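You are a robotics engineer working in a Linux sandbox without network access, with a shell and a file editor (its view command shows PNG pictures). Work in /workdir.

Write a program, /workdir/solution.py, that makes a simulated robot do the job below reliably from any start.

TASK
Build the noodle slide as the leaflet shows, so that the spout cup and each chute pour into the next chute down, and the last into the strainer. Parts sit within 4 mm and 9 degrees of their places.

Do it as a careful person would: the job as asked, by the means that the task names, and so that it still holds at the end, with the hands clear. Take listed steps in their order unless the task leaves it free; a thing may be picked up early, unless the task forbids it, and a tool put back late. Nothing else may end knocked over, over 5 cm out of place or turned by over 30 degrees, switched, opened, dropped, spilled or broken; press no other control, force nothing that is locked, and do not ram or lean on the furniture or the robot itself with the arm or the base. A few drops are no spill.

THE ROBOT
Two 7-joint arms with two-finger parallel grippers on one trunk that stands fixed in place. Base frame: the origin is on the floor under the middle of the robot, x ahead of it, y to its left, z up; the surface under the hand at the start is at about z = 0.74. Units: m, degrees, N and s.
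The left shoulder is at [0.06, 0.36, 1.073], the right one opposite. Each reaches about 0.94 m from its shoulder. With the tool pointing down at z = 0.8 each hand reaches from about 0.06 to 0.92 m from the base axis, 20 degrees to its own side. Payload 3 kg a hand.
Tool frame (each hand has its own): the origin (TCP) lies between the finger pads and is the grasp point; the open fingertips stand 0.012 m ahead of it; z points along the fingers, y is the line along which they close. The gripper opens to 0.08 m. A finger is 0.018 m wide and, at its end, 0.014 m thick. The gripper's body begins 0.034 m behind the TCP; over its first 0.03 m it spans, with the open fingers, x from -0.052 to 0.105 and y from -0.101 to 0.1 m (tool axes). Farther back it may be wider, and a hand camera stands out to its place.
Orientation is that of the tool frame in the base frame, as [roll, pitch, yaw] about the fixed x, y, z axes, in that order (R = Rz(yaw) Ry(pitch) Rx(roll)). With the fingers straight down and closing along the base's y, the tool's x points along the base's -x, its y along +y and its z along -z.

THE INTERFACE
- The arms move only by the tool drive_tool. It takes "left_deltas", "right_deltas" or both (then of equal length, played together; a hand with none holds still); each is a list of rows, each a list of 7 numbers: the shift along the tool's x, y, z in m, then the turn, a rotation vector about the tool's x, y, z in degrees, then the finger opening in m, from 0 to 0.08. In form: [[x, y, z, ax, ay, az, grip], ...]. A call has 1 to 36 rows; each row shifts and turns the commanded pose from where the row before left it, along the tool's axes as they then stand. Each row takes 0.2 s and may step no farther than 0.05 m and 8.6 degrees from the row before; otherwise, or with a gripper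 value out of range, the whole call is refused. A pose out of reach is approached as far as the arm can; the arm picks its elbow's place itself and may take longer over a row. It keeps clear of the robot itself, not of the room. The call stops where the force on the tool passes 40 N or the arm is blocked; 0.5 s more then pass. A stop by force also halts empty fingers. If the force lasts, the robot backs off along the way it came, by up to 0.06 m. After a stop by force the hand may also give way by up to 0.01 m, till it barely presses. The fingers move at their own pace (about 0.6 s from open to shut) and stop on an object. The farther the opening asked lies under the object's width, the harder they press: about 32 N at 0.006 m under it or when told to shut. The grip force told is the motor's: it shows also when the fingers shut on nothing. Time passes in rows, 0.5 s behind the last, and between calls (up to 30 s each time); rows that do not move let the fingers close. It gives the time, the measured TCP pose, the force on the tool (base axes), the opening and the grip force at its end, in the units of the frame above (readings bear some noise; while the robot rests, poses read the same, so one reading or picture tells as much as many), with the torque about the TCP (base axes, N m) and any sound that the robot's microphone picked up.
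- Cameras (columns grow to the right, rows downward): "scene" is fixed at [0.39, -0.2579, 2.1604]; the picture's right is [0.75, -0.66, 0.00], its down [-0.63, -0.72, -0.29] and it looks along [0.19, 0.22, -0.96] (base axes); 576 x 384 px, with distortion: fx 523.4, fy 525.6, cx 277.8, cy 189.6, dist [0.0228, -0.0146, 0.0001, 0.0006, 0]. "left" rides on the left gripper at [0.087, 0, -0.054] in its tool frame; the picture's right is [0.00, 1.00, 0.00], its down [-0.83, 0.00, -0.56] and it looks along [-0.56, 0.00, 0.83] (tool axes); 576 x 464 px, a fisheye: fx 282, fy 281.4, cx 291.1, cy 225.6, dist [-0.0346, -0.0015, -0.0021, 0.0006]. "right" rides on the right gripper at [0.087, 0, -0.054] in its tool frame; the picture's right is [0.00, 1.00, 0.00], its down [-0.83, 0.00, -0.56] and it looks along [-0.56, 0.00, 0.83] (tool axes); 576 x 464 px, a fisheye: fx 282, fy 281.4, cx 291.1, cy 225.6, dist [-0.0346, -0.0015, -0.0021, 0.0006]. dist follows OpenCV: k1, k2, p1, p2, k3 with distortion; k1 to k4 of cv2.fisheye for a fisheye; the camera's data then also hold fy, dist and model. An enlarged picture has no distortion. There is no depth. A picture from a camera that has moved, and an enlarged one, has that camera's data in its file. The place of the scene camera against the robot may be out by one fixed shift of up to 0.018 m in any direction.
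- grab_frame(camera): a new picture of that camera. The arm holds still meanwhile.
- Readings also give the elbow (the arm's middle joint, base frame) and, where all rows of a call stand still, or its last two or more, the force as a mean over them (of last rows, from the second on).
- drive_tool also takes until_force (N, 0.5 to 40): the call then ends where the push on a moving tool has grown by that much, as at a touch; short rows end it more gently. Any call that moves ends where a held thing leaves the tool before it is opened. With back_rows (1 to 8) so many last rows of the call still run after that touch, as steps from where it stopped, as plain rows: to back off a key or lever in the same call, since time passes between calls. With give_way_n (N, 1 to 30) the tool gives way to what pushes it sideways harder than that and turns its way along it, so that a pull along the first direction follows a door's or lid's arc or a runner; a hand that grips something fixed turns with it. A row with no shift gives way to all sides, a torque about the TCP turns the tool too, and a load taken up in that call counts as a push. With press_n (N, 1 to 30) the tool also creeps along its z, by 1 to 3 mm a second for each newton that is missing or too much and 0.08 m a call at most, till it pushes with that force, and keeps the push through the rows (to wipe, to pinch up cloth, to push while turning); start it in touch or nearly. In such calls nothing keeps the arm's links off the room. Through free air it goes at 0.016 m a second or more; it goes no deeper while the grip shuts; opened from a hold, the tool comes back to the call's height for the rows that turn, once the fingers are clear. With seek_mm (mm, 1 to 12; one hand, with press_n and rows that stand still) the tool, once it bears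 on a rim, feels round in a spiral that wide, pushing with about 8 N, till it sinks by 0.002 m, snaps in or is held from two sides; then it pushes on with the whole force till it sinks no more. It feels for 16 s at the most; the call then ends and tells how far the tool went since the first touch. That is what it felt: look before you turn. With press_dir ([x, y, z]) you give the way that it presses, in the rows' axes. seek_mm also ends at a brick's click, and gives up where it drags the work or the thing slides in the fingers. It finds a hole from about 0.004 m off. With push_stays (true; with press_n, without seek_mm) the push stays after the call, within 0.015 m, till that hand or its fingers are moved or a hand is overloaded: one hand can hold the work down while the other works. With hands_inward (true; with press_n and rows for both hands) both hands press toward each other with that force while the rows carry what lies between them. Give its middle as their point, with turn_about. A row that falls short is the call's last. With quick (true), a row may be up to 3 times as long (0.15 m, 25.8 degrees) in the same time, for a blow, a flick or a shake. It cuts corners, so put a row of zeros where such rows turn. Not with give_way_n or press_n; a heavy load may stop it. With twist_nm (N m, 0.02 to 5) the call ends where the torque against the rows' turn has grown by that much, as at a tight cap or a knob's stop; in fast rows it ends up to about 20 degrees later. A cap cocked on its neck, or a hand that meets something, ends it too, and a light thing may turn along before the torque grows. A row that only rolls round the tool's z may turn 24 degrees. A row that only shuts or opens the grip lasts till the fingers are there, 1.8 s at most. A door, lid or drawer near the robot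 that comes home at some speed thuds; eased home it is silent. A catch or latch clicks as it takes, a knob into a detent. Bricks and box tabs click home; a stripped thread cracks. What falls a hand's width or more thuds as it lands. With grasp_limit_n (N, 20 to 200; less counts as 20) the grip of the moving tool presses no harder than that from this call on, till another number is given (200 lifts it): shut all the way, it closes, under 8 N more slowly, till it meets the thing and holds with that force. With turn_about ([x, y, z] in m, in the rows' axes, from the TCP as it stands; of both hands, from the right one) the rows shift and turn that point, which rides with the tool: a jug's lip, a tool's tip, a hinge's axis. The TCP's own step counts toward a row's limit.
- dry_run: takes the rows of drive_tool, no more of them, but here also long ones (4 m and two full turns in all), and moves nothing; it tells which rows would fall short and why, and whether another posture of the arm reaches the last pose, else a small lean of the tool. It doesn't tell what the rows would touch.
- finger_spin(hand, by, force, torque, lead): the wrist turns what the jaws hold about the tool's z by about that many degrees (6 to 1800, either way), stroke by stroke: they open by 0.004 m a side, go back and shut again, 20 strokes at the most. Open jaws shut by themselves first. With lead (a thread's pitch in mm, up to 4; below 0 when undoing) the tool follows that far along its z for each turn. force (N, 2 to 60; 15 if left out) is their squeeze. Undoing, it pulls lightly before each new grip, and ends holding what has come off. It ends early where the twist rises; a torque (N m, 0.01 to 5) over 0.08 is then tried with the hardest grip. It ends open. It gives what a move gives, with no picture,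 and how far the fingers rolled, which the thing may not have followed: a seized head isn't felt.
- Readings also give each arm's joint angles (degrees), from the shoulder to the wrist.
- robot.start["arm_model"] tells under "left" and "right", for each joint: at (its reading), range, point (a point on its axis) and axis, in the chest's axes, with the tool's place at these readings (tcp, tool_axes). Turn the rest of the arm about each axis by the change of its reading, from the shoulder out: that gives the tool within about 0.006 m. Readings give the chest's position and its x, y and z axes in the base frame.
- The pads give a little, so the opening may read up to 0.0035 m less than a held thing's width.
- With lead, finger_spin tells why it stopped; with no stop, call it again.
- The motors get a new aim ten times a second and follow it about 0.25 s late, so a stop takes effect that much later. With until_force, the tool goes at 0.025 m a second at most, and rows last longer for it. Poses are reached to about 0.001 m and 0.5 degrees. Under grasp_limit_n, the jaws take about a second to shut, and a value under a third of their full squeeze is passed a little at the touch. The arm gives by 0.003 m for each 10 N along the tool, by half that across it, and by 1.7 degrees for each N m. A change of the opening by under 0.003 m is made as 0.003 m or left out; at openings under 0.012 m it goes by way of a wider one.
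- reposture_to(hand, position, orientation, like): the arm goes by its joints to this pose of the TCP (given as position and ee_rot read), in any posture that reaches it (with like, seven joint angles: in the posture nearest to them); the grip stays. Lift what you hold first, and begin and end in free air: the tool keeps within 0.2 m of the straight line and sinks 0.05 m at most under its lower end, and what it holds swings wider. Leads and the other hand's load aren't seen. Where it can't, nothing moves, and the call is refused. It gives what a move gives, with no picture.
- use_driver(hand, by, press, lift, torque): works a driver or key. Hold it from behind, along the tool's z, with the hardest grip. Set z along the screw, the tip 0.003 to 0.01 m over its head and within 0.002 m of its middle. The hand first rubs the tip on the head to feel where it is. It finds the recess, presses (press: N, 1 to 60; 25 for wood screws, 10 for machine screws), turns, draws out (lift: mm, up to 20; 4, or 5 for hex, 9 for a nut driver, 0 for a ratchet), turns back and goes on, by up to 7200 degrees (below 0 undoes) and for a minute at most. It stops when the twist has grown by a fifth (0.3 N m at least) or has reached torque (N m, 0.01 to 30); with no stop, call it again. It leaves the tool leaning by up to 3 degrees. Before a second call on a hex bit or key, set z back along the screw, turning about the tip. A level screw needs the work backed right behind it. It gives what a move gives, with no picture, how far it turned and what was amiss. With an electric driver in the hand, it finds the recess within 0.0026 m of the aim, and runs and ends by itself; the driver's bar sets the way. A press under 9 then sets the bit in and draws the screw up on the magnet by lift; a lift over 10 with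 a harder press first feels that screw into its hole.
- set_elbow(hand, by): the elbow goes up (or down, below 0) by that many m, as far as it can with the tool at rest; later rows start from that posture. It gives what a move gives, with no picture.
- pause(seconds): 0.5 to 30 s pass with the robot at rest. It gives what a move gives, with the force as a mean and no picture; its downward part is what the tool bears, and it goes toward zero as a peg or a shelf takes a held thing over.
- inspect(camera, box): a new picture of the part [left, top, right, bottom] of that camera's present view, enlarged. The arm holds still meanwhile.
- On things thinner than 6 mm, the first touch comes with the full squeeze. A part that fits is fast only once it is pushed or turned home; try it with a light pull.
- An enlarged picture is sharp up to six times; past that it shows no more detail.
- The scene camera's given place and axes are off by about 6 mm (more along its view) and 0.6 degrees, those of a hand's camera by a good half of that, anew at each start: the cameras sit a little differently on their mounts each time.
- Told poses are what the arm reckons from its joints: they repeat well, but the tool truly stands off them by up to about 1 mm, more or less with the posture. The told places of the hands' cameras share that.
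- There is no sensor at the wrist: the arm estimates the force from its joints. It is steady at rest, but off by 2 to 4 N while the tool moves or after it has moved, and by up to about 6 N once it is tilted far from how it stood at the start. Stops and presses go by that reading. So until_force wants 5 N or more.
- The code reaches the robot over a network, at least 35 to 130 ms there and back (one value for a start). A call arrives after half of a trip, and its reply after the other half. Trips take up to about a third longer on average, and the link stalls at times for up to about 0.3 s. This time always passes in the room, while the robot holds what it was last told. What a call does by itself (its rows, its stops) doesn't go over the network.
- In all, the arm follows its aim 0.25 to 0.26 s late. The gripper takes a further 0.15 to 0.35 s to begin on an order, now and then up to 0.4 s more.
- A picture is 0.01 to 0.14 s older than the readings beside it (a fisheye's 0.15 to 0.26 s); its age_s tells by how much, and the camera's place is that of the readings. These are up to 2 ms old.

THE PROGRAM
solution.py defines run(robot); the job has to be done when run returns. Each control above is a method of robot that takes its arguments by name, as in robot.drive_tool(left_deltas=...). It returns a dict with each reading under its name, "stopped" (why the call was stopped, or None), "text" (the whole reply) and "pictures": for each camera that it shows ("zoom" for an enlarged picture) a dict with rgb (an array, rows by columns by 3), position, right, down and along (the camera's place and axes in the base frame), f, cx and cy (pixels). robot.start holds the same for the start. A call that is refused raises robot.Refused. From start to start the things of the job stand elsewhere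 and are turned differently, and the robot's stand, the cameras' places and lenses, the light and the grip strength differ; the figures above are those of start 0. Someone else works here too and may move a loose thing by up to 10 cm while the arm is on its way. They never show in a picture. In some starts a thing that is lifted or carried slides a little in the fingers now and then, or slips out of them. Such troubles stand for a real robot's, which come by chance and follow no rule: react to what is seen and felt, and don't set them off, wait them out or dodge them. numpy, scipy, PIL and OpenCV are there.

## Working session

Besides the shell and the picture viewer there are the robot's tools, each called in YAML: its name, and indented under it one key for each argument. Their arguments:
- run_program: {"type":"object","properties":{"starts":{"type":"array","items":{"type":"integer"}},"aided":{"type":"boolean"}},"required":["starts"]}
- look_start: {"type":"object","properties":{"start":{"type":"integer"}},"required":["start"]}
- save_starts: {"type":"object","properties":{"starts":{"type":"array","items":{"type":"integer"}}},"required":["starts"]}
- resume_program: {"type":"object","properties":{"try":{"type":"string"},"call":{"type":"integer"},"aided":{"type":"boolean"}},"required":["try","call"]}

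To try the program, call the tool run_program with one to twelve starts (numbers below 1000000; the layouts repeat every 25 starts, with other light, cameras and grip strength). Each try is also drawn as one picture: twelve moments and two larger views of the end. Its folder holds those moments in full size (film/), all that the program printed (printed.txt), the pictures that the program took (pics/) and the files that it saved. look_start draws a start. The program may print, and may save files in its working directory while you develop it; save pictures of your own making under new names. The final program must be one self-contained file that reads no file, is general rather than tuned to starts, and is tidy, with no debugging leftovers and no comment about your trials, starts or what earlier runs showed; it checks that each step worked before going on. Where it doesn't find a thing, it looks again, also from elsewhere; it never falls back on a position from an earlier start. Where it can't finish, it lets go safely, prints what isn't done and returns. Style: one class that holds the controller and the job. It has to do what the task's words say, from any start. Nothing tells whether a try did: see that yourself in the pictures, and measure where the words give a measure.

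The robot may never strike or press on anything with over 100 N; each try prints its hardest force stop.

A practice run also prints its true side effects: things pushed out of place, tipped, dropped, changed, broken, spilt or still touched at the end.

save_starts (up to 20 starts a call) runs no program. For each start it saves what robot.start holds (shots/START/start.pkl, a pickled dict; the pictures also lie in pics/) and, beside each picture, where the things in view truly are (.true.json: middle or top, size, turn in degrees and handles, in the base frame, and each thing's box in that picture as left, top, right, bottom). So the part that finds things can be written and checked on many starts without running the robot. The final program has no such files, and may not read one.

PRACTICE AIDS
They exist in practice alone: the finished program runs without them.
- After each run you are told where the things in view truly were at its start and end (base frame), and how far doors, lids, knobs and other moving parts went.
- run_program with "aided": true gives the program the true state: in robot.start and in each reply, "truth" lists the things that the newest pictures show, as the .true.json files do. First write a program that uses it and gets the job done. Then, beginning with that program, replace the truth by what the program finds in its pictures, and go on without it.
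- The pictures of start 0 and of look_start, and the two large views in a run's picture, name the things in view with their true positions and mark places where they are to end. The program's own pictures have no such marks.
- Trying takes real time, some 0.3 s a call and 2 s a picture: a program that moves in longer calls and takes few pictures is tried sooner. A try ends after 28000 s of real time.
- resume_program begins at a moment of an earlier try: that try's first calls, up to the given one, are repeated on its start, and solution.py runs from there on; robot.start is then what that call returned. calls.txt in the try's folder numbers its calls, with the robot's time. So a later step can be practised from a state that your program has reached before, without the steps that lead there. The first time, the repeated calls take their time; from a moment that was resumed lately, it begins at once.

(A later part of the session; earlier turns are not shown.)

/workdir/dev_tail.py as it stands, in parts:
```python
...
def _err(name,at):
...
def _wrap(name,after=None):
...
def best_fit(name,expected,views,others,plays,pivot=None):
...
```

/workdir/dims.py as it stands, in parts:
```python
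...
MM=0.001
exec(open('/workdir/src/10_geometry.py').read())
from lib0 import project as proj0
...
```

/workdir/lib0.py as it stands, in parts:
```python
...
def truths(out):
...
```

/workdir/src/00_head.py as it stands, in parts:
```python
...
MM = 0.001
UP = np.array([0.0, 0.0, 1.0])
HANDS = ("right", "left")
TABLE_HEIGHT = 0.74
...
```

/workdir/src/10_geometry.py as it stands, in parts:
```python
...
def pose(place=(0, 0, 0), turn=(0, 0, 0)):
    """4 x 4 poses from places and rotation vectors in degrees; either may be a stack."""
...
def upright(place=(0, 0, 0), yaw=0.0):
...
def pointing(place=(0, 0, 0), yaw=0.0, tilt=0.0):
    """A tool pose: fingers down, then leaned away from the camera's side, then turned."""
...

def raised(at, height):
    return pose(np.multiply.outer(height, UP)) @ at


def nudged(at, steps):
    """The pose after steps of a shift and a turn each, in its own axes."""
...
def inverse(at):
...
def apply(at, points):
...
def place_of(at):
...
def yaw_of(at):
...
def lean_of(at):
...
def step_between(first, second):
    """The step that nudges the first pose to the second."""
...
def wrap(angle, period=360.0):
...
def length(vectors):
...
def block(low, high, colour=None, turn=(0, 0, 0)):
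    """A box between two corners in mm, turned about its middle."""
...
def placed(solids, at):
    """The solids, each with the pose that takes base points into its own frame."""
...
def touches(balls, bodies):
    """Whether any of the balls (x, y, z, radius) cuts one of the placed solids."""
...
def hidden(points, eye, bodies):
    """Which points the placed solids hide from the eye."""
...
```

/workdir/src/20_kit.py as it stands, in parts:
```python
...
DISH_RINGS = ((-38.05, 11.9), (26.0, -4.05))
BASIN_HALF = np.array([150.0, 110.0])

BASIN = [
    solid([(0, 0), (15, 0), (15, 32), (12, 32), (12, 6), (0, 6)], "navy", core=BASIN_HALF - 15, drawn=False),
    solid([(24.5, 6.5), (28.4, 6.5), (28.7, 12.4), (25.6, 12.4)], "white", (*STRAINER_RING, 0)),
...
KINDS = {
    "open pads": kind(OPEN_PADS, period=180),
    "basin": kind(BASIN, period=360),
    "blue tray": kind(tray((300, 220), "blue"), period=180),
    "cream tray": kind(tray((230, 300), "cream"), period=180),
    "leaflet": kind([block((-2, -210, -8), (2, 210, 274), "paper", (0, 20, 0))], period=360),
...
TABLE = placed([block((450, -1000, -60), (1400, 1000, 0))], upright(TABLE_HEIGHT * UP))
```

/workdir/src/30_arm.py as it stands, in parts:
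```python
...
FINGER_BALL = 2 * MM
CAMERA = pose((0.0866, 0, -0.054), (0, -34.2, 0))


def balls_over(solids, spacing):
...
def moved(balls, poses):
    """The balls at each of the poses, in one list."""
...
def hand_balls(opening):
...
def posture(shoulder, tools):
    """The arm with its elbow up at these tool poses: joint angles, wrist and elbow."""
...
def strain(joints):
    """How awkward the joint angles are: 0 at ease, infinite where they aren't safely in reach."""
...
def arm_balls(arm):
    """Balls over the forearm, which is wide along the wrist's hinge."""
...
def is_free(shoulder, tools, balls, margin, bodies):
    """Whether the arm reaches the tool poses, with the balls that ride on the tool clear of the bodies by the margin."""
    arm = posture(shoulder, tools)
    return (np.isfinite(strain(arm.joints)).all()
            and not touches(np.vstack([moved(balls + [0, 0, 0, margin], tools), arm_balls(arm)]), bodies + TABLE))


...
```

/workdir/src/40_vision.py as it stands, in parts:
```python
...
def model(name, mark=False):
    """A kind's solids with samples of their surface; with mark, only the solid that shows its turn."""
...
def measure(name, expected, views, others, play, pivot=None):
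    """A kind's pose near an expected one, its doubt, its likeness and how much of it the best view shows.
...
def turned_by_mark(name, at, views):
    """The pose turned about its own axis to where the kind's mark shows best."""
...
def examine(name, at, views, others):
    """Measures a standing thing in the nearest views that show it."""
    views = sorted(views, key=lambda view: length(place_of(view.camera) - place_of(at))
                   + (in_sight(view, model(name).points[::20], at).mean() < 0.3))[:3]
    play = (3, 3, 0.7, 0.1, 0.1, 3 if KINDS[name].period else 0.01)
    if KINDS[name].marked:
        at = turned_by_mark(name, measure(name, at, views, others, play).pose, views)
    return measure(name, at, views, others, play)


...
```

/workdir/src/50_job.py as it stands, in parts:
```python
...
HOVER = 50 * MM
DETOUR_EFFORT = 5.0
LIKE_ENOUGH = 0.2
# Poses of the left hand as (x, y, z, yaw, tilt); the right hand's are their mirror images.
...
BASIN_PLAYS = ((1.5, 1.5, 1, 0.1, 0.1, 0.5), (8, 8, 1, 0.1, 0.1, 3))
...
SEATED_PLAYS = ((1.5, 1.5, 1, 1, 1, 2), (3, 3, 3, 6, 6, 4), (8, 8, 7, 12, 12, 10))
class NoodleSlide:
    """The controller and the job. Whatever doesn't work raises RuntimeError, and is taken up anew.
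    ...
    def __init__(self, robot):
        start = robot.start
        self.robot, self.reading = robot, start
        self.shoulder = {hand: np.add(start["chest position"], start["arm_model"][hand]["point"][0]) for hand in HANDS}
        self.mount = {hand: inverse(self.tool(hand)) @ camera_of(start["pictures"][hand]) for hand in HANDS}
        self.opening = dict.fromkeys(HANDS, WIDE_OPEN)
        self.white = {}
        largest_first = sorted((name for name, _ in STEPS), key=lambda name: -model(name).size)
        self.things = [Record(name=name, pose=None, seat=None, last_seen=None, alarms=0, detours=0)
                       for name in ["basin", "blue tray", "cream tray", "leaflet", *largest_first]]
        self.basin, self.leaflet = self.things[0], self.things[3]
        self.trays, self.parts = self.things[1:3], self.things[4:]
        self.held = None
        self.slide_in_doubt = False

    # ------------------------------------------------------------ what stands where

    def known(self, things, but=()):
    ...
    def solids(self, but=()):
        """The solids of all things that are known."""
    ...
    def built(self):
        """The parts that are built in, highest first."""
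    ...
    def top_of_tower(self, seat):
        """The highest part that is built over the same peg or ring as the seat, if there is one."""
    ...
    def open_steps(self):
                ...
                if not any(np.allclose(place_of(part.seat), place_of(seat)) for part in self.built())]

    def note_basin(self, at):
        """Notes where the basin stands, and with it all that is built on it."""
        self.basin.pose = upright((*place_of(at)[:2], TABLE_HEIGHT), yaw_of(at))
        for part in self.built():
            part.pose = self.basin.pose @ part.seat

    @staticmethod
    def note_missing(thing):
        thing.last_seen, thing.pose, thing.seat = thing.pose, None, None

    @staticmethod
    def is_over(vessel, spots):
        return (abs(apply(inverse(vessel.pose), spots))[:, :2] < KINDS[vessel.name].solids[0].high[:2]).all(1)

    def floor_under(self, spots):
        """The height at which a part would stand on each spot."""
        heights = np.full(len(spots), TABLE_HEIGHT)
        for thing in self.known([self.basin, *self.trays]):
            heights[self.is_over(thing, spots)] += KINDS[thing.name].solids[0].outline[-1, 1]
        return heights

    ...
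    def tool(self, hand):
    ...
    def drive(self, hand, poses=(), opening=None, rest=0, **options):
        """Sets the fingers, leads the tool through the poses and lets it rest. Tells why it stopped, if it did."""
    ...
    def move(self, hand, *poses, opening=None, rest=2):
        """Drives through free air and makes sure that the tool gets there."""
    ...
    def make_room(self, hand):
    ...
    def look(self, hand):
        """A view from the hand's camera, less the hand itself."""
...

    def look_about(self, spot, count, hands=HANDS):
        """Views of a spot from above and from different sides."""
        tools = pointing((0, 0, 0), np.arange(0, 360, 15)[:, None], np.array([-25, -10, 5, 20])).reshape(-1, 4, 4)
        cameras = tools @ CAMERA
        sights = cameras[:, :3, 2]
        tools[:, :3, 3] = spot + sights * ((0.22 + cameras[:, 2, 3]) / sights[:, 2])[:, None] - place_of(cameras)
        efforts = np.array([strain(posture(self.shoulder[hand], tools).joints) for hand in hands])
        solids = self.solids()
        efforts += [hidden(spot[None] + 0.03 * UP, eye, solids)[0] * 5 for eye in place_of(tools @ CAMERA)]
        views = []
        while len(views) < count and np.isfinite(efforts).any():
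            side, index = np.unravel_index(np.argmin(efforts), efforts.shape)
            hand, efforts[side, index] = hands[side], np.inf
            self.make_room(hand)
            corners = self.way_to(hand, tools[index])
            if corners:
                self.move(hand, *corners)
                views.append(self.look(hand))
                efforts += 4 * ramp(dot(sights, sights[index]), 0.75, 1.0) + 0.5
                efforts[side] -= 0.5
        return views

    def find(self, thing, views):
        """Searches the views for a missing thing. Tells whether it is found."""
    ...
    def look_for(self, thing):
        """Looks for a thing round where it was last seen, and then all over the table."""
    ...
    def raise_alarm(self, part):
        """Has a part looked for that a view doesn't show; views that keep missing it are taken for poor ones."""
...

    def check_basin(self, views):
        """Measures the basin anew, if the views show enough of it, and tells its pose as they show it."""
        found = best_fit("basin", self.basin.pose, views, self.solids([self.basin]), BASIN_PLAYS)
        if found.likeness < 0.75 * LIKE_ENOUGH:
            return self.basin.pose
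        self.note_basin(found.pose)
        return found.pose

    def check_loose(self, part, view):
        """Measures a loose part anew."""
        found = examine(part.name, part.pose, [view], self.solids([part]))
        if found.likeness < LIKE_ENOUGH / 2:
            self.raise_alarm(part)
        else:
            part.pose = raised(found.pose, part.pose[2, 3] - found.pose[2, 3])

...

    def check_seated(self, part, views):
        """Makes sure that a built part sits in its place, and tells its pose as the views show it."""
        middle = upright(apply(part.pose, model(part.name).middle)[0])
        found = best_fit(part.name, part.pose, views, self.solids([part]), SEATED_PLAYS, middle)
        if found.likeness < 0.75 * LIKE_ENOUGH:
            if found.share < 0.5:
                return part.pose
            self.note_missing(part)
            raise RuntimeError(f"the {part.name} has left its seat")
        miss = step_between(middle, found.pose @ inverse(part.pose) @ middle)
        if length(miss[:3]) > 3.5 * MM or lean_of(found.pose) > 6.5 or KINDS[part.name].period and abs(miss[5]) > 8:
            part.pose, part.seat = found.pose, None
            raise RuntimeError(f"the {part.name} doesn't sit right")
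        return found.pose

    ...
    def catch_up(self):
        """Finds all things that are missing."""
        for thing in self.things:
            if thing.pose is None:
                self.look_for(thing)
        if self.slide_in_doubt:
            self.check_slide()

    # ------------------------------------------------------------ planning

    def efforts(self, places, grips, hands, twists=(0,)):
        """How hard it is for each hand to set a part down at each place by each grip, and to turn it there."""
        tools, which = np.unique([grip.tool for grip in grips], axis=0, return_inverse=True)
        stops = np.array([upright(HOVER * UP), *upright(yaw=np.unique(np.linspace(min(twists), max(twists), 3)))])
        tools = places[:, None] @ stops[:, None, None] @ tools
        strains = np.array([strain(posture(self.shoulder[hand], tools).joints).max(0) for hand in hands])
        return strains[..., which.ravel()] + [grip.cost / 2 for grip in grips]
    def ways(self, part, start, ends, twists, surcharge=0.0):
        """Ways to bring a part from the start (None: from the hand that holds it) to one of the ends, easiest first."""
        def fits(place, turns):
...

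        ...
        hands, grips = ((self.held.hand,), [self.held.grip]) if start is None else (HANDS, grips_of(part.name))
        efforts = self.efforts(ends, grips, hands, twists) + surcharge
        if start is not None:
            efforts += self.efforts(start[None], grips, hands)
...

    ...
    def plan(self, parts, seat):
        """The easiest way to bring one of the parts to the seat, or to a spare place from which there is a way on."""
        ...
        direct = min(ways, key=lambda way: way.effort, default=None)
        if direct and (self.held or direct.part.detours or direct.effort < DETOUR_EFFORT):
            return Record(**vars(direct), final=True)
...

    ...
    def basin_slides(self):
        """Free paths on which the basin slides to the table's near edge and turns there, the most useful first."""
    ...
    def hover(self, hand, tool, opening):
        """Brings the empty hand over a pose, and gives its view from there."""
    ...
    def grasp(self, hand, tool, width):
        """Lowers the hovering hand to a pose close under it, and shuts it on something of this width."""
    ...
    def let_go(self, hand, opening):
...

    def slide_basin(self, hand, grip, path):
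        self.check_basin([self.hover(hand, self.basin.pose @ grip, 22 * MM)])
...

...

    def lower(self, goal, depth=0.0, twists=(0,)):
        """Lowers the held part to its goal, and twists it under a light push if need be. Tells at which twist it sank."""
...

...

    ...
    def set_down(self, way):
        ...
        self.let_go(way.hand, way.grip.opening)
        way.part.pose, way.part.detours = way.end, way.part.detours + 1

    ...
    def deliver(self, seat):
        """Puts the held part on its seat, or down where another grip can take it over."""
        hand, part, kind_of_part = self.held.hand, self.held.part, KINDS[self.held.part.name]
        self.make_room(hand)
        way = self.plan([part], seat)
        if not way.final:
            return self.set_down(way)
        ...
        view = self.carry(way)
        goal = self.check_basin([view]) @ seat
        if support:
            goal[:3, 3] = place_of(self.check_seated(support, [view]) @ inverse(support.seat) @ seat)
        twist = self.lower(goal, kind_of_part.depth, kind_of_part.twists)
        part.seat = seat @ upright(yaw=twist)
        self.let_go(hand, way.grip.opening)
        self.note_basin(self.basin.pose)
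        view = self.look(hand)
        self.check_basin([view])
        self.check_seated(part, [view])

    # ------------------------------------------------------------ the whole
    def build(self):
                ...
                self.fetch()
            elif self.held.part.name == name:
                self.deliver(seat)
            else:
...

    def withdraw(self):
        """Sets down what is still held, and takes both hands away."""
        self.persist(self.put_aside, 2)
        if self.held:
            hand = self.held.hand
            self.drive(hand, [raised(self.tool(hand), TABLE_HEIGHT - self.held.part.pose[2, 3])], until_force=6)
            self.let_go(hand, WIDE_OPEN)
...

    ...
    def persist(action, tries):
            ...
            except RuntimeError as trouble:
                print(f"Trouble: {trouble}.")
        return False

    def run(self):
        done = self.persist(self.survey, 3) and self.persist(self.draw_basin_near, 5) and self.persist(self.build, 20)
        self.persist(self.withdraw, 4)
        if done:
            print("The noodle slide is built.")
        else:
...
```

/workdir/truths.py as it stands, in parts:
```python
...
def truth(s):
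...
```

```bash
cd /workdir && cat dev_tail.py mk.sh lg.sh; cat tplan.py; ls
```

```text
# ======================= DEV ONLY
import pickle as _pk, time as _t, traceback as _tb, functools as _ft
np.set_printoptions(precision=1, suppress=True, linewidth=220)
_NAMES={'noodle basin':'basin','bamboo chute':'chute','spout cup lid':'lid','water pump':'pump','noodle strainer':'strainer','relish dish':'dish','noodle slide leaflet':'leaflet'}
_D=Record(truth=[],log=open('log.txt','w'),pics=[],job=None,calls=0,clock=0,depth=0)
_T0=_t.time()
def _L(*a):
    print('%4d %6.1f %5.0f'%(_D.calls,_D.clock,_t.time()-_T0),' '*_D.depth,*a,file=_D.log,flush=True)
def _true(name,near):
    best=None
    for x in _D.truth or []:
        if _NAMES.get(x['name'],x['name'])==name and 'centre' in x:
            yaw=x['yaw']+(90 if name in('blue tray','leaflet') else 0); o={'chute':-0.0014,'spout cup':0.0128,'leaflet':0.048}.get(name,0)
            a=upright([x['centre'][0]-o*np.cos(np.radians(yaw)),x['centre'][1]-o*np.sin(np.radians(yaw)),x['foot_top_z'][0]],yaw)
            d=length(place_of(a)-place_of(near))
            if best is None or d<best[0]: best=(d,a,x)
    return best
def _err(name,at):
    b=_true(name,at)
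    if not b: return 'no truth'
    mid=apply(at,model(name).middle*[0,0,1])[0]; e=mid-place_of(b[1]); e[2]=at[2,3]-b[1][2,3]
    return 'err %s yaw %.1f lean %.1f/%s'%(e*1000,wrap(yaw_of(at)-yaw_of(b[1]),KINDS[name].period or 90) if KINDS[name].period or name=='pump' else 0,lean_of(at),b[2].get('tilt'))
def _watch(old,out):
    j=_D.job; held=None
    if j.held:
        h=j.held.hand; at=pose(out[h+'_position']); at[:3,:3]=Rotation.from_euler('xyz',out[h+'_ee_rot'],degrees=True).as_matrix()
        t=_true(j.held.part.name,at@inverse(j.held.grip.tool))
        if t and t[0]<0.08:
            held=t[2]; rel=apply(inverse(at),held['centre'])[0]*1000
            if getattr(_D,'rel',None) is None or _D.rel[0] is not j.held: _D.rel=(j.held,rel)
            elif length(rel-_D.rel[1])>2.5: _L('!!SLID',held['name'],rel-_D.rel[1],'tilt',held.get('tilt'),'z',held['foot_top_z'][0]); _D.rel=(j.held,rel)
    for x in _D.truth:
        if x is held or 'centre' not in x: continue
        c=[y for y in old or [] if y['name']==x['name'] and 'centre' in y]
        if not c or len(c)<sum(y['name']==x['name'] for y in _D.truth): continue
        y=min(c,key=lambda y:length(np.subtract(y['centre'],x['centre']))); d=np.subtract(x['centre'],y['centre'])*1000
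        if length(d)>4 or abs(x.get('tilt',0)-y.get('tilt',0))>5: _L('!!MOVED',x['name'],d,'to',x['centre'],'yaw',y['yaw'],x['yaw'],'tilt',x.get('tilt'),'foot',x['foot_top_z'][0],[(h,out[h+'_position']) for h in HANDS])
class _Rob:
    def __init__(s,r): s.r=r; s.start=r.start; s.Refused=r.Refused; _D.truth=r.start.get('truth')
    def __getattr__(s,n):
        def f(**k):
            out=getattr(s.r,n)(**k); _D.calls+=1; _D.clock=out.get('clock',_D.clock)
            if out.get('truth') is not None:
                _old=_D.truth; _D.truth=out['truth']
                if 'clock' in out: _watch(_old,out)
            if n=='grab_frame':
                p=dict(out['pictures'][k['camera']]); p['rgb']=cv2.imencode('.png',p['rgb'])[1]
                _D.pics.append(dict(cam=k['camera'],pic=p,truth=out.get('truth'),call=_D.calls,state=_state()))
                _L('PIC',len(_D.pics)-1,k['camera'])
            elif n=='drive_tool':
                h='left' if 'left_deltas' in k else 'right'; o={a:b for a,b in k.items() if 'deltas' not in a and a!='press_dir'}
                extra=[l for l in out['text'].split('\n') if l.strip() and not l.startswith(('left_','right_','chest','clock'))]
                j=_D.job; at=pose(out[h+'_position']); at[:3,:3]=Rotation.from_euler('xyz',out[h+'_ee_rot'],degrees=True).as_matrix()
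                dj=np.array(out[h+'_joint angles'])-posture(j.shoulder[h],at).joints
                if o or out['stopped'] or abs(dj).max()>45 or any('sound' in l.lower() for l in extra): _L('drive',h,len(k[h+'_deltas']),o,np.array(out[h+'_position'])*1000,'F',np.array(out[h+'_ft_force']),'w',out[h+'_gripper_width'],'stop:',out['stopped'] and ('force' if 'as much as was asked' in out['stopped'] else out['stopped']),[l for l in extra if 'sound' in l.lower()], ('DJ',dj,out[h+'_joint angles']) if abs(dj).max()>45 else '')
            else: _L(n,k,out['stopped'])
            return out
        return f
def _state():
    j=_D.job
    d={k:v for k,v in vars(j).items() if k not in('robot','reading')}
    d['reading']={k:v for k,v in j.reading.items() if k not in('pictures','text','truth','arm_model')}
    return _pk.dumps(d)
def _wrap(name,after=None):
    f=getattr(NoodleSlide,name)
    def g(self,*a,**k):
        t0=_t.process_time(); _D.depth+=1
        try: r=f(self,*a,**k)
        except Exception as e:
            _D.depth-=1; _L(name,'RAISES',repr(e)); raise
        _D.depth-=1
        _L(name,after(self,a,r) if after else '','cpu %.1f'%(_t.process_time()-t0)); return r
    setattr(NoodleSlide,name,g)
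_best_fit=best_fit; _examine=examine
def _show(tag,name,expected,m): _L(' ',tag,name,'like %.2f share %.2f'%(m.likeness,m.share),'step',step_between(expected,m.pose)*[1e3,1e3,1e3,1,1,1],_err(name,m.pose))
def best_fit(name,expected,views,others,plays,pivot=None):
    m=_best_fit(name,expected,views,others,plays,pivot); _show('fit%d'%len(views),name,expected,m); return m
def examine(name,at,views,others):
    m=_examine(name,at,views,others)
    if len(views)==1: _show('exam',name,at,m)
    return m
def _way(s,a,w):
    return '%s %s final=%s effort %.1f tilt %.0f open %.0f/%.0f along %.0f'%(w.part.name,w.hand,w.final,w.effort,(180-lean_of(w.grip.tool))*np.sign(-w.grip.tool[2,0]),w.grip.opening*1000,w.grip.width*1000,w.grip.tool[0,3]*1000)
_wrap('plan',_way)
_wrap('find',lambda s,a,r:(a[0].name,r and (np.round(place_of(a[0].pose),3).tolist(),_err(a[0].name,a[0].pose))))
_wrap('calibrate',lambda s,a,r:(len(a[0]),[place_of(m)*1e3 for m in s.mount.values()],_err('basin',s.basin.pose)))
_wrap('slide_basin',lambda s,a,r:(a[0],place_of(a[2][-1]),yaw_of(a[2][-1]),_err('basin',s.basin.pose)))
_wrap('lower',lambda s,a,r:'twist %s gap %.1f'%(r,1000*(s.held.part.pose[2,3]-a[0][2,3]))+' '+_err(s.held.part.name,a[0]))
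_wrap('fetch',lambda s,a,r:'w %.1f '%(1000*s.reading[s.held.hand+'_gripper_width'])+_err(s.held.part.name,s.held.part.pose))
_wrap('deliver',lambda s,a,r:'==== open %d'%len(s.open_steps())); _wrap('look_for',lambda s,a,r:a[0].name)
_wrap('check_slide'); _wrap('withdraw'); _wrap('draw_basin_near'); _wrap('survey'); _wrap('put_aside')
def _verdict():
    T=[]
    for t in [_D.job.robot.r.grab_frame(camera='scene').get('truth')]+[p['truth'] for p in _D.pics[:-4:-1]]:
        T+=[x for x in t or [] if 'centre' in x and not any(y['name']==x['name'] and length(np.subtract(y['centre'],x['centre']))<0.02 for y in T)]
    if not T: return
    _D.truth=T; b=_true('basin',pose())[1]; out=[]
    for name,seat in STEPS:
        t=_true(name,b@seat)
        if not t: out.append(name+' unseen'); continue
        e=place_of(t[1])-place_of(b@seat); y=wrap(yaw_of(t[1])-yaw_of(b@seat),KINDS[name].period or 90) if KINDS[name].period or name=='pump' else 0
        _L('END',name,e*1000,'yaw',y,'tilt',t[2].get('tilt'))
        if length(e)>0.003 or abs(y)>6 or t[2].get('tilt',0)>4: out.append('%s %.0fmm %.0f/%s'%(name,length(e)*1000,y,t[2].get('tilt')))
    print('VERDICT',out[:3] or 'ok')
def run(robot):
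    _D.job=j=NoodleSlide(_Rob(robot))
    try: j.run()
    except Exception as e: _L(_tb.format_exc()); print('CRASH',repr(e))
    _pk.dump(_D.pics,open('pics.pkl','wb'))
    _verdict()
    _L('wall %.0f'%(_t.time()-_T0),'cpu %.0f'%_t.process_time())
#!/bin/bash
cd /workdir
if [ "$1" = final ]; then cat src/*.py > solution.py; else cat src/*.py dev_tail.py $2 > solution.py; fi
python3 -c "import ast;ast.parse(open('/workdir/solution.py').read())" && wc -l solution.py
#!/bin/bash
# lg.sh run from to
awk -v a=$2 -v b=$3 '$1>=a && $1<=b' runs/$1*/log.txt | grep -v "find (" | sed 's/ sd \[[^]]*\]//; s/found \[[^]]*\] \[[^]]*\]//; s/stop: None \[\]//; s/cpu.*//; s/^ *\([0-9]*\) *[0-9.]* *[0-9]* /\1/; s/  */ /g; s/\[ /[/g; s/ \]/]/g; s/RuntimeError//; s/until_force/uf/; s/measure/m/' | cut -c1-${4:-190}
from devlib import *
import time,sys,truths,pickle
exec(build())
np.set_printoptions(precision=2,suppress=True,linewidth=200)
def job_for(s):
    st=pickle.load(open(f'shots/{s}/start.pkl','rb'))
    j=NoodleSlide(Record(start=st))
    for n,a in true_things(truths.truth(s),globals()): next(t for t in j.things if t.name==n and t.pose is None).pose=a
    if j.things[3].pose is None: j.things[3].pose=upright((max(0.97,apply(j.basin.pose,model('basin').points)[:,0].max()+0.025),j.basin.pose[1,3],0.74))
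    if j.things[1].pose is None:
        c=j.things[2]; ys=[t.pose[1,3] for t in j.known(j.things) if t.name in('pump','dish','lid','strainer','spout cup')]
        j.things[1].pose=upright((0.745 if c.pose[0,3]>0.68 else 0.695,(min(ys)+max(ys))/2,0.74))
    return j
def settool(j,h,a):
    j.reading=dict(j.reading); j.reading[h+'_position']=place_of(a); j.reading[h+'_ee_rot']=Rotation.from_matrix(a[:3,:3]).as_euler('xyz',degrees=True)
if __name__=='__main__':
  for s in [int(a) for a in sys.argv[1:]] or range(25):
    j=job_for(s); t0=time.time()
    if len(j.known(j.things))<17: print(s,'missing',[t.name for t in j.things if t.pose is None]); continue
    b0=j.basin.pose; j.slide_basin=lambda h,g,path:(j.note_basin(path[-1]),h)[1]; h=j.draw_basin_near()
    out=f'{s} {h} shift {(place_of(j.basin.pose)-place_of(b0))[:2]} turn {wrap(yaw_of(j.basin.pose)-yaw_of(b0)):.0f} t{time.time()-t0:.0f}:'
    for h in HANDS: settool(j,h,j.station(h,*PARKING))
    for name,seat_ in STEPS:
        for k in range(3):
            parts=[p for p in j.parts if p.name==name and p.seat is None]
            try: w=j.plan(parts,seat_)
            except RuntimeError: out+=f' {name}:NONE'; parts[0].seat=seat_; break
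            part=w.part
            o=HANDS[1-HANDS.index(w.hand)]
            if not j.way_to(o,j.station(o,*PARKING)): out+=' !PARK'
            settool(j,o,j.station(o,*PARKING))
            tilt=(180-lean_of(w.grip.tool))*np.sign(-w.grip.tool[2,0])
            j.opening[w.hand]=w.grip.opening
            r1=j.way_to(w.hand,raised(part.pose@w.grip.tool,HOVER))
            settool(j,w.hand,raised(w.end,HOVER)@w.grip.tool)
            if w.effort>2.5 or not w.final or not r1: out+=f" {name[:9]}{'' if w.final else '*'}:{w.hand[0]}{tilt:.0f}/{w.effort:.1f}{'B' if 0.02<w.grip.width<0.03 else ''}{'N' if w.grip.opening-w.grip.width<0.01 else ''}{'@%.0f'%(1000*w.grip.tool[0,3]) if w.grip.tool[0,3] else ''}{'' if r1 else '!R1'}"
            part.pose=w.end; part.detours+=1
            if w.final: part.seat=inverse(j.basin.pose)@w.end; break
        j.note_basin(j.basin.pose)
    print(out,'t%.0f'%(time.time()-t0),flush=True)
X1.pkl
X2.pkl
body.py
colours.py
dev_tail.py
devlib.py
dims.py
exp.py
fit1.py
fit2.py
lg.sh
lib0.py
mk.sh
montage.py
pics
r1.txt
r2.txt
r3.txt
refit.py
runs
shots
showstore.py
solution.py
src
src_old
src_old2
src_old3
start0
t1.py
t10.py
t11.py
t12.py
t13.py
t14.py
t15.py
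t16.py
t17.py
t18.py
t19.py
t2.py
t3.py
t4.py
t5.py
t6.py
t7.py
t8.py
t8b.py
t8c.py
t9.py
tools.py
tplan.py
truths.py
v
vw.py
```

```bash
cd /workdir && sed -n 284,298p src/50_job.py; cat t16.py; cat t15.py; cat t5.py; ls runs | tail -20
```

```text
    # ------------------------------------------------------------ checking

    def raise_alarm(self, part):
        """Has a part looked for that a view doesn't show; views that keep missing it are taken for poor ones."""
        part.alarms += 1
        if part.alarms < 4:
            if part.seat is None:
                self.note_missing(part)
            else:
                self.slide_in_doubt = True
            raise RuntimeError(f"the {part.name} isn't where it was")

    def watch(self, view):
        """Makes sure that no part near the hand has left its place."""
from tplan import *
j=job_for(6); sh=j.best_basin_shift(); j.note_basin(pose(sh)@j.basin.pose)
for h in HANDS: settool(j,h,j.station(h,*PARKING))
p=[t for t in j.parts if t.name=='pump'][0]; G=grips_of('pump')
e=j.efforts(p.pose[None],G,('right',))[0,0]; ob=j.obstacles([p])
for i in np.argsort(e)[:24]:
    g=G[i]; tools=raised(p.pose,np.linspace(0,HOVER,5))@g.tool
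    print('%.1f'%e[i],'tilt %.0f'%((180-lean_of(g.tool))*np.sign(-g.tool[2,0])),'yaw %.0f'%yaw_of(tools[0]),g.opening,is_free(j.shoulder['right'],tools,hand_balls(g.opening),MM,ob),posture(j.shoulder['right'],tools[0]).joints)
goals=fitting_turns('pump',j.basin.pose@STEPS[0][1])
print(place_of(goals[0]),j.efforts(goals,G,HANDS,KINDS['pump'].twists).min((1,2)))
old=route
def route(*a):
    r=old(*a); print('route',place_of(a[1]),place_of(a[2]),bool(r),posture(a[0],a[2]).joints); return r
try: j.plan([p],STEPS[0][1])
except Exception as x: print(x)
from tplan import *
import tplan
def why(sh,start,goal,balls,bodies):
    print('start',place_of(start),posture(sh,start).joints,'goal',place_of(goal),posture(sh,goal).joints)
    for height in (0.95,1.05,1.15):
        for radius in (1.0,0.64):
            c=[start,*(drawn_in(sh,at,radius,height) for at in (start,goal)),goal]; out=[]
            for leg,m in ((0,1e-3),(1,12e-3),(2,1e-3)):
                g=glide(sh,*c[leg:leg+2],0.015); arm=posture(sh,g); st=strain(arm.joints)
                out.append(('J',arm.joints[np.argmax(st)]) if not np.isfinite(st).all() else 'hand' if touches(moved(balls+[0,0,0,m],g),bodies+TABLE) else ('arm',[i for i,b in enumerate(bodies+TABLE) if touches(arm_balls(arm),[b])],len(bodies)) if touches(arm_balls(arm),bodies+TABLE) else 'ok')
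            print(height,radius,out)
old=NoodleSlide.way_to
def way_to(j,h,goal):
    r=old(j,h,goal)
    if not r: why(j.shoulder[h],j.tool(h),goal,hand_balls(j.opening[h]),j.obstacles())
    return r
NoodleSlide.way_to=way_to
src=open('tplan.py').read(); exec(src[src.index("if __name__"):])
from vw import *
import time as _t
src=open("dev_tail.py").read()
exec(src[src.index('_NAMES='):src.index('class _Rob')].replace("open('log.txt','w')","None"))
if __name__=='__main__':
  P=load(sys.argv[1])
  for i,o in enumerate(P):
    j,v=restore(o); _D.truth=o['truth']
    if not j.held or o['cam']!=j.held.hand: continue
    h=j.held; tool=j.tool(h.hand); n=h.part.name
    nominal=min(grips_of(n),key=lambda g:length(step_between(g.tool,h.grip.tool)*[300,300,300,1,1,1])).tool
    exp=tool@inverse(nominal)
    m=measure(n,exp,[v],[],(1.2,1.5,1.5,0.3,1.5,0.7),tool)
    b=measure('basin',j.basin.pose,[v],j.bodies([j.basin])+placed(KINDS[n].solids,m.pose),(3,3,1,.15,.15,1))
    print(i,n,'like %.2f'%m.likeness,'step',step_between(tool,m.pose@nominal)*[1e3,1e3,1e3,1,1,1],'sd',np.sqrt(np.diag(m.doubt))*[1e3,1e3,1e3,1,1,1],'\n     prior',_err(n,exp),'| meas',_err(n,m.pose),'| basin',_err('basin',b.pose))
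020_start1
020_start10
020_start11
020_start12
020_start13
020_start14
020_start2
020_start3
020_start5
020_start7
020_start8
020_start9
021_start10
021_start11
021_start12
021_start18
021_start21
021_start3
021_start6
021_start7
```

```bash
cd /workdir && cat truths.py | head -40; cat devlib.py; python3 - <<'E'
import json,glob
import numpy as np
for s in range(25):
    T={}
    import truths
    t=truths.truth(s)
    out=[]
    for x in t:
        if 'centre' in x and x['name'] not in ('blue tray','cream tray','noodle slide leaflet','noodle basin'):
            c=x['centre']
            d=min(np.hypot(c[0]-0.06,c[1]-0.36),np.hypot(c[0]-0.06,c[1]+0.36))
            out.append((round(d,3),x['name']))
    print(s,sorted(out)[::-1][:3])
E
```

```text
import json,pickle
def truth(s):
    out=[]
    for c in ('scene','right','left'):
        for x in json.load(open(f'shots/{s}/pics/000_{c}.true.json'))['things']:
            if not any(y['name']==x['name'] and y['centre']==x['centre'] for y in out): out.append(x)
    return out
if __name__=='__main__':
  for s in range(25):
    t=truth(s)
    f=lambda n:' '.join('(%.2f,%.2f,%d)'%(x['centre'][0],x['centre'][1],x['yaw']) for x in t if x['name']==n)
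    print(s,'B',f('noodle basin'),'cup',f('spout cup'),'lid',f('spout cup lid'),'pump',f('water pump'),'str',f('noodle strainer'),'dish',f('relish dish'))
    print('    P',f('shortest pillar'),f('short pillar'),f('tall pillar'),f('tallest pillar'),'C',f('bamboo chute'),'leaf',f('noodle slide leaflet'))
  names={}
  for s in range(25):
    for x in truth(s): names.setdefault(x['name'],set()).add((tuple(x['size']),x['tilt']) if 'size' in x else None)
  for k,v in names.items(): print(k,list(v)[:4])
  print([x for x in truth(6) if 'leaf' in x['name'] or 'towel' in x['name']])
import pickle,glob,numpy as np
def build(files=None,extra=''):
    src=''.join(open(f).read() for f in (files or sorted(glob.glob('/workdir/src/*.py'))))+extra
    return src
NAMES={'noodle basin':'basin','bamboo chute':'chute','spout cup lid':'lid','water pump':'pump','noodle strainer':'strainer','relish dish':'dish','noodle slide leaflet':'leaflet'}
OFF={'chute':-0.0014,'spout cup':0.0128}
def true_things(truth,G):
    out=[]
    for x in truth:
        n=NAMES.get(x['name'],x['name'])
        if n not in G['KINDS'] or 'centre' not in x: continue
        yaw=x['yaw']+(90 if n in('blue tray','leaflet') else 0)
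        c=np.array(x['centre']); z=x['foot_top_z'][0]; z=0.744 if abs(z-0.744)<1e-4 else z
        o=OFF.get(n,0)+(0.048 if n=='leaflet' else 0)
        out.append((n,G['upright']([c[0]-o*np.cos(np.radians(yaw)),c[1]-o*np.sin(np.radians(yaw)),z],yaw)))
    return out
def merged(st):
    out=[]
    for o in st:
        for x in o['truth']:
            if not any(y['name']==x['name'] and np.linalg.norm(np.subtract(y.get('centre',0),x.get('centre',0)))<0.02 for y in out): out.append(x)
    return out
0 [(np.float64(0.759), 'spout cup'), (np.float64(0.745), 'water pump'), (np.float64(0.674), 'shortest pillar')]
1 [(np.float64(0.828), 'spout cup'), (np.float64(0.741), 'water pump'), (np.float64(0.708), 'shortest pillar')]
2 [(np.float64(0.772), 'spout cup'), (np.float64(0.756), 'water pump'), (np.float64(0.679), 'shortest pillar')]
3 [(np.float64(0.801), 'spout cup'), (np.float64(0.751), 'water pump'), (np.float64(0.737), 'shortest pillar')]
4 [(np.float64(0.739), 'spout cup'), (np.float64(0.715), 'water pump'), (np.float64(0.679), 'shortest pillar')]
5 [(np.float64(0.773), 'spout cup'), (np.float64(0.725), 'water pump'), (np.float64(0.682), 'shortest pillar')]
6 [(np.float64(0.886), 'tea towel'), (np.float64(0.883), 'water pump'), (np.float64(0.874), 'spout cup')]
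7 [(np.float64(0.84), 'spout cup'), (np.float64(0.722), 'water pump'), (np.float64(0.696), 'shortest pillar')]
8 [(np.float64(0.814), 'spout cup'), (np.float64(0.708), 'water pump'), (np.float64(0.69), 'shortest pillar')]
9 [(np.float64(0.842), 'spout cup'), (np.float64(0.825), 'water pump'), (np.float64(0.711), 'noodle strainer')]
10 [(np.float64(0.887), 'water pump'), (np.float64(0.793), 'spout cup'), (np.float64(0.73), 'shortest pillar')]
11 [(np.float64(0.874), 'spout cup'), (np.float64(0.869), 'water pump'), (np.float64(0.738), 'shortest pillar')]
12 [(np.float64(0.766), 'spout cup'), (np.float64(0.741), 'water pump'), (np.float64(0.691), 'shortest pillar')]
13 [(np.float64(0.841), 'water pump'), (np.float64(0.75), 'spout cup'), (np.float64(0.663), 'shortest pillar')]
14 [(np.float64(0.79), 'spout cup'), (np.float64(0.772), 'water pump'), (np.float64(0.728), 'shortest pillar')]
15 [(np.float64(0.831), 'spout cup'), (np.float64(0.747), 'water pump'), (np.float64(0.675), 'shortest pillar')]
16 [(np.float64(0.814), 'spout cup'), (np.float64(0.709), 'water pump'), (np.float64(0.673), 'shortest pillar')]
17 [(np.float64(0.839), 'spout cup'), (np.float64(0.745), 'water pump'), (np.float64(0.695), 'shortest pillar')]
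18 [(np.float64(0.887), 'spout cup'), (np.float64(0.76), 'water pump'), (np.float64(0.73), 'shortest pillar')]
19 [(np.float64(0.759), 'water pump'), (np.float64(0.747), 'spout cup'), (np.float64(0.672), 'spout cup lid')]
20 [(np.float64(0.868), 'spout cup'), (np.float64(0.757), 'water pump'), (np.float64(0.739), 'noodle strainer')]
21 [(np.float64(0.866), 'spout cup'), (np.float64(0.798), 'water pump'), (np.float64(0.737), 'shortest pillar')]
22 [(np.float64(0.765), 'water pump'), (np.float64(0.757), 'spout cup'), (np.float64(0.673), 'shortest pillar')]
23 [(np.float64(0.806), 'spout cup'), (np.float64(0.752), 'water pump'), (np.float64(0.685), 'shortest pillar')]
24 [(np.float64(0.75), 'spout cup'), (np.float64(0.72), 'water pump'), (np.float64(0.696), 'shortest pillar')]
```

```bash
cd /workdir && rm -rf src_old4 && cp -r src src_old4 && python3 - <<'E'
import re
def sub(path, old, new, count=1):
    s=open(path).read()
    assert s.count(old)>=1, (path, old)
    assert count!=1 or s.count(old)==1, ('many', old)
    open(path,'w').write(s.replace(old,new))
J='src/50_job.py'
# --- arm: the parked other arm is an obstacle
sub('src/30_arm.py','''CAMERA = pose((0.0866, 0, -0.054), (0, -34.2, 0))
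''','''CAMERA = pose((0.0866, 0, -0.054), (0, -34.2, 0))
PARKED_ARM = [block((0, -140, -20), (490, 140, 500))]
''')
sub('src/30_arm.py','''    arm = posture(shoulder, tools)
    return (np.isfinite(strain(arm.joints)).all()
            and not touches(np.vstack([moved(balls + [0, 0, 0, margin], tools), arm_balls(arm)]), bodies + TABLE))
''','''    arm, bodies = posture(shoulder, tools), bodies + TABLE + placed(PARKED_ARM, pose(shoulder * [1, -1, 1]))
    return (np.isfinite(strain(arm.joints)).all()
            and not touches(np.vstack([moved(balls + [0, 0, 0, margin], tools), arm_balls(arm)]), bodies))
''')
# --- vision: the mark's turn counts only if it fits better
sub('src/40_vision.py','''    if KINDS[name].marked:
        at = turned_by_mark(name, measure(name, at, views, others, play).pose, views)
    return measure(name, at, views, others, play)
''','''    fits = [measure(name, at, views, others, play)]
    if KINDS[name].marked:
        fits.append(measure(name, turned_by_mark(name, fits[0].pose, views), views, others, play))
    return max(fits, key=lambda fit: fit.likeness)
''')
# --- job
sub(J,'''DETOUR_EFFORT = 5.0
''','''FAR_REACH, TRAY_PULL = 0.85, 0.04
DETOUR_EFFORT = 5.0
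''')
sub(J,'''        self.held = None
        self.slide_in_doubt = False

''','''        self.held = None
        self.slide_in_doubt = False
        self.setbacks, self.chance = 0, np.random.default_rng(0)

''')
sub(J,'''seat=None, last_seen=None, alarms=0, detours=0)''','''seat=None, last_seen=None, alarms=0, shifts=0)''')
sub(J,'direct.part.detours or','direct.part.shifts or')
sub(J,'way.part.pose, way.part.detours = way.end, way.part.detours + 1','way.part.pose, way.part.shifts = way.end, way.part.shifts + 1')
sub(J,'''        self.basin.pose = upright((*place_of(at)[:2], TABLE_HEIGHT), yaw_of(at))
''','''        self.basin.pose = on_table(at)
''')
sub('src/10_geometry.py','''def raised(at, height):''','''def on_table(at):
    return upright((*place_of(at)[:2], TABLE_HEIGHT), yaw_of(at))


def raised(at, height):''')
sub(J,'''    def floor_under(self, spots):''','''    def load_of(self, vessel):
        """The loose parts that stand in a vessel, highest first."""
        loose = [part for part in self.parts if part.seat is None and self.is_over(vessel, place_of(part.pose))[0]]
        return sorted(loose, key=lambda part: -part.pose[2, 3])

    def floor_under(self, spots):''')
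sub(J,'''    def look_about(self, spot, count, hands=HANDS):''','''    def whims(self, *shape):
        """Extra efforts by chance, so that what has failed is next tried in another way."""
        return self.chance.uniform(0, min(self.setbacks, 4), shape)

    def look_about(self, spot, count, hands=HANDS):''')
sub(J,'''        efforts += [hidden(spot[None] + 0.03 * UP, eye, solids)[0] * 5 for eye in place_of(tools @ CAMERA)]
''','''        efforts += [hidden(spot[None] + 0.03 * UP, eye, solids)[0] * 5 for eye in place_of(tools @ CAMERA)]
        efforts += self.whims(*efforts.shape)
''')
sub(J,'''        efforts = self.efforts(ends, grips, hands, twists) + surcharge
''','''        efforts = self.efforts(ends, grips, hands, twists) + surcharge + self.whims(len(hands), 1, len(grips))
''')
s=open(J).read()
a=s.index('    def check_basin(self, views):'); b=s.index('    def check_loose(')
s=s[:a]+'''    def measure_basin(self, views):
        """The basin's pose as the views show it, if they show enough of it."""
        found = best_fit("basin", self.basin.pose, views, self.solids([self.basin]), BASIN_PLAYS)
        return found.pose if found.likeness > LIKE_ENOUGH else self.basin.pose

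'''+s[b:]
a=s.index('    def check_seated(self, part, views):'); b=s.index('    # ------------------------------------------------------------ planning')
s=s[:a]+'''    def measure_seated(self, part, views):
        """A built part's pose as the views show it (None if it is gone), and whether that is its place."""
        middle = upright(apply(part.pose, model(part.name).middle)[0])
        found = best_fit(part.name, part.pose, views, self.solids([part]), SEATED_PLAYS, middle)
        if found.likeness < 0.75 * LIKE_ENOUGH:
            return (part.pose, True) if found.share < 0.5 else (None, False)
        miss = abs(step_between(middle, found.pose @ inverse(part.pose) @ middle))
        upright_in_place = length(miss[:2]) < 5 * MM and miss[2] < 3.5 * MM and lean_of(found.pose) < 6.5
        return found.pose, upright_in_place and (miss[5] < 8 or not KINDS[part.name].period)

    def check_seated(self, part, view):
        """Makes sure that a built part sits in its place, and tells its pose as the view shows it."""
        at, in_place = self.measure_seated(part, [view])
        if not in_place:
            self.raise_alarm(part)
        return at if in_place else part.pose

    def check_slide(self):
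        """Looks the slide over from several sides: the top of each tower tells whether it stands right."""
        views = self.look_about(place_of(self.basin.pose) + 0.08 * UP, 3)
        if not views:
            raise RuntimeError("no hand gets to look at the slide")
        tops = [part for part in self.built() if part is self.top_of_tower(part.seat)]
        fits = [measure(thing.name, thing.pose, views, self.solids([thing]), BASIN_PLAYS[1])
                for thing in (self.basin, *tops)]
        if np.median([fit.likeness for fit in fits]) < 0.75 * LIKE_ENOUGH:
            self.note_missing(self.basin)
            if not self.find(self.basin, views):
                self.look_for(self.basin)
        self.note_basin(self.basin.pose)
        self.note_basin(self.measure_basin(views))
        for part in tops:
            at, in_place = self.measure_seated(part, views)
            if not in_place:
                part.last_seen, part.pose, part.seat = part.pose, at, None
                raise RuntimeError(f"the {part.name} doesn't sit in its place")
        self.slide_in_doubt = False

    def catch_up(self):
        """Finds all that the job needs and that is missing."""
        for thing in (self.basin, *self.trays, *self.parts):
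            if thing.pose is None:
                self.look_for(thing)
        if self.slide_in_doubt:
            self.check_slide()

'''+s[b:]
a=s.index('    def slide_basin(self, hand, grip, path):'); b=s.index('    def lower(')
s=s[:a]+'''    def wall_grip(self, vessel, path):
        """The hand and the grip on its near wall by which a vessel slides along a path most easily, if any."""
        shell, obstacles = KINDS[vessel.name].solids[0], self.obstacles([vessel])
        square = upright(yaw=wrap(yaw_of(vessel.pose), 90) - yaw_of(vessel.pose))
        height = max(shell.high[2] + MM, shell.outline[-1, 1] + 13.5 * MM)
        for aside in (0, 0.03, -0.03, 0.06, -0.06):
            spot = (VESSEL_WALL / 2 - shell.high[:2] @ abs(square[:2, 0]), aside, height)
            grips = square @ pointing(spot, np.array([-90, 90]))
            tools = np.vstack([[vessel.pose], path])[:, None] @ grips
            efforts = np.array([strain(posture(self.shoulder[hand], tools).joints).max(0) for hand in HANDS])
            for side, which in zip(*np.unravel_index(np.argsort(efforts, axis=None), efforts.shape)):
                if is_free(self.shoulder[HANDS[side]], tools[:, which], hand_balls(22 * MM), 3 * MM, obstacles):
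                    return HANDS[side], grips[which]
        return None, None

    def slide(self, vessel, path):
        """Slides a vessel along a path, with all that stands in it. Tells whether a hand could take hold of it."""
        hand, grip = self.wall_grip(vessel, path)
        if hand:
            self.check_loose(vessel, self.hover(hand, vessel.pose @ grip, 22 * MM))
            self.grasp(hand, vessel.pose @ grip, VESSEL_WALL)
            stopped = self.drive(hand, path @ grip, until_force=25)
            shift = on_table(self.tool(hand) @ inverse(grip)) @ inverse(vessel.pose)
            for thing in (vessel, *self.load_of(vessel)):
                thing.pose = shift @ thing.pose
            self.let_go(hand, 18 * MM)
            self.check_loose(vessel, self.look(hand))
            if stopped:
                raise RuntimeError(f"the {vessel.name} didn't slide freely")
        return bool(hand)

    def draw_basin_near(self):
        """Slides the basin to where the hands reach all of it."""
        self.catch_up()
        self.slide_in_doubt = True
        any(self.slide(self.basin, path) for path in self.basin_slides())

    def draw_tray_near(self, parts):
        """Pulls a tray closer if the nearest of the parts stands far out on it. Tells whether it did."""
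        def reach(part):
            return min(length((place_of(part.pose) - shoulder)[:2]) for shoulder in self.shoulder.values())

        part = min(parts, key=reach)
        for tray in self.trays:
            if reach(part) > FAR_REACH + tray.shifts * 0.03 and tray.shifts < 2 and self.is_over(tray, place_of(part.pose)):
                if self.slide(tray, pose([(-TRAY_PULL, 0, 0)]) @ tray.pose):
                    tray.shifts += 1
                    return True
        return False

    def put_trays_back(self):
        """Pushes back a tray that was pulled far out."""
        self.catch_up()
        for tray in self.trays:
            if tray.shifts > 1 and self.slide(tray, pose([(TRAY_PULL * tray.shifts, 0, 0)]) @ tray.pose):
                tray.shifts = 0

    def fetch(self):
        """Picks up the next step's part by a grip that will bring it on; but first, whatever is loose in the basin."""
        astray = self.load_of(self.basin)[:1]
        name, seat = next(step for step in self.open_steps() if not astray or step[0] == astray[0].name)
        parts = astray or [part for part in self.parts if part.name == name and part.seat is None]
        if self.draw_tray_near(parts):
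            return
        way = self.plan(parts, seat)
        part, hand, grip = way.part, way.hand, way.grip
        self.check_loose(part, self.hover(hand, part.pose @ grip.tool, grip.opening))
        self.grasp(hand, part.pose @ grip.tool, grip.width)
        askew = step_between(part.pose @ grip.tool, self.tool(hand)) * [1, 0, 1, 0, 1, 0]
        grip = Record(**{**vars(grip), "tool": nudged(grip.tool, askew)})
        self.held = Record(hand=hand, part=part, grip=grip, tries=0)
        self.move(hand, raised(self.tool(hand), HOVER), rest=0)

'''+s[b:]
open(J,'w').write(s)
sub(J,'''        goal = self.check_basin([view]) @ seat
        if support:
            goal[:3, 3] = place_of(self.check_seated(support, [view]) @ inverse(support.seat) @ seat)
        twist = self.lower(goal, kind_of_part.depth, kind_of_part.twists)
        part.seat = seat @ upright(yaw=twist)
        self.let_go(hand, way.grip.opening)
        self.note_basin(self.basin.pose)
        view = self.look(hand)
        self.check_basin([view])
        self.check_seated(part, [view])
''','''        goal = self.measure_basin([view]) @ seat
        if support:
            goal[:3, 3] = place_of(self.check_seated(support, view) @ inverse(support.seat) @ seat)
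        twist = self.lower(goal, kind_of_part.depth, kind_of_part.twists)
        part.seat, self.setbacks = seat @ upright(yaw=twist), 0
        self.let_go(hand, way.grip.opening)
        self.note_basin(self.basin.pose)
        self.check_seated(part, self.look(hand))
''')
sub(J,'''        hand, part, kind_of_part = self.held.hand, self.held.part, KINDS[self.held.part.name]
        self.make_room(hand)
''','''        hand, part, kind_of_part = self.held.hand, self.held.part, KINDS[self.held.part.name]
        self.held.tries += 1
        self.make_room(hand)
''')
sub(J,'''            elif self.held.part.name == name:
''','''            elif self.held.part.name == name and self.held.tries < 3:
''')
sub(J,'''    @staticmethod
    def persist(action, tries):''','''    def persist(self, action, tries):''')
sub(J,'''                print(f"Trouble: {trouble}.")
''','''                self.setbacks += 1
                print(f"Trouble: {trouble}.")
''')
sub(J,'''        self.persist(self.withdraw, 4)
''','''        self.persist(self.put_aside, 2)
        self.persist(self.put_trays_back, 2)
        self.persist(self.withdraw, 4)
''')
sub(J,'''        """Sets down what is still held, and takes both hands away."""
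        self.persist(self.put_aside, 2)
''','''        """Sets straight down what is still held, and takes both hands away."""
''')
sub('src/20_kit.py','''BASIN_HALF = np.array([150.0, 110.0])
''','''VESSEL_WALL = 3 * MM
''')
sub('src/20_kit.py','core=BASIN_HALF - 15,','core=(135, 95),')
sub('dev_tail.py',"_wrap('slide_basin',lambda s,a,r:(a[0],place_of(a[2][-1]),yaw_of(a[2][-1]),_err('basin',s.basin.pose)))","_wrap('slide',lambda s,a,r:(a[0].name,r,place_of(a[1][-1]),yaw_of(a[1][-1]),_err(a[0].name,a[0].pose)))")
sub('tplan.py',"b0=j.basin.pose; j.slide_basin=lambda h,g,path:(j.note_basin(path[-1]),h)[1]; h=j.draw_basin_near()","b0=j.basin.pose; j.slide=lambda v,path:fake_slide(j,v,path); j.draw_basin_near(); h=j.last_hand")
sub('tplan.py',"def settool(","""def fake_slide(j,v,path):
    h,g=j.wall_grip(v,path); j.last_hand=h
    if h:
        sh=path[-1]@inverse(v.pose)
        for t in (v,*j.load_of(v)): t.pose=sh@t.pose
    return bool(h)
def settool(""")
sub('tplan.py',"            try: w=j.plan","            while j.draw_tray_near(parts): out+=' PULL'\n            try: w=j.plan")
sub('tplan.py',"part.detours+=1","part.shifts+=1")
sub('tplan.py',"    j=NoodleSlide(Record(start=st))","    j=NoodleSlide(Record(start=st)); j.last_hand=None")
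E
./mk.sh && (python3 tplan.py 0 1 2 3 4 5 6 7 8 9 10 11 12 > r1.txt & python3 tplan.py 13 14 15 16 17 18 19 20 21 22 23 24 > r2.txt; wait; cat r1.txt r2.txt)
```

```text
1720 solution.py
0 right shift [-0.14  0.  ] turn 0 t1: t5
1 None shift [0. 0.] turn 0 t0: pump*:r-10/5.1 chute:l-30/9.9@15 spout cup*:r-20/5.4 lid*:r0/5.2 t9
2 right shift [-0.14 -0.  ] turn 0 t0: t4
3 right shift [-0.09  0.04] turn 30 t1: t5
4 left shift [-0.1  0. ] turn 0 t0: t5
5 left shift [-0.09 -0.  ] turn 0 t0: chute*:l0/5.0 chute*:l0/5.0 t13
6 left shift [-0.07 -0.04] turn -90 t2: pump:r40/11.3N spout cup:r-50/4.6 t11
7 right shift [-0.11  0.  ] turn 0 t0: spout cup*:r-30/5.5 t6
8 left shift [-0.13  0.  ] turn 0 t0: t4
9 right shift [-0.11 -0.  ] turn 0 t0: t4
10 left shift [-0.11  0.  ] turn -90 t2: pump:r-40/6.9 tallest p*:l0/5.1 t14
11 left shift [-0.1  0. ] turn 0 t0: pump:r-40/5.4 chute*:l-10/5.5 spout cup*:r-50/8.2 t11
12 right shift [-0.12 -0.04] turn 0 t1: spout cup*:r0/5.0 t9
13 left shift [-0.12  0.  ] turn 0 t1: chute:r0/3.0@45 chute*:l0/5.0 chute:l0/3.3@-30 t10
14 right shift [-0.15 -0.  ] turn 0 t0: chute:l10/3.2@-15 t5
15 left shift [-0.11 -0.06] turn 0 t2: chute:l0/3.0@45 chute:l0/4.1@-30 t5
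16 left shift [-0.12 -0.02] turn 0 t1: t5
17 right shift [-0.13 -0.02] turn 0 t1: chute:l0/5.8N@-45 t10
18 left shift [-0.09 -0.04] turn -60 t2: spout cup:r-50/6.4 t7
19 left shift [-0.09  0.02] turn 0 t1: t9
20 left shift [-0.1 -0. ] turn 0 t0: chute:l-10/2.8 spout cup:r30/3.4 t5
21 right shift [-0.12 -0.02] turn 0 t0: chute:l0/3.0N@15 spout cup*:r-30/7.6 t6
22 left shift [-0.13  0.  ] turn 0 t0: chute*:l-30/8.4@-45 t7
23 left shift [-0.09  0.02] turn 0 t1: t10
24 right shift [-0.15 -0.  ] turn 0 t0: t5
```

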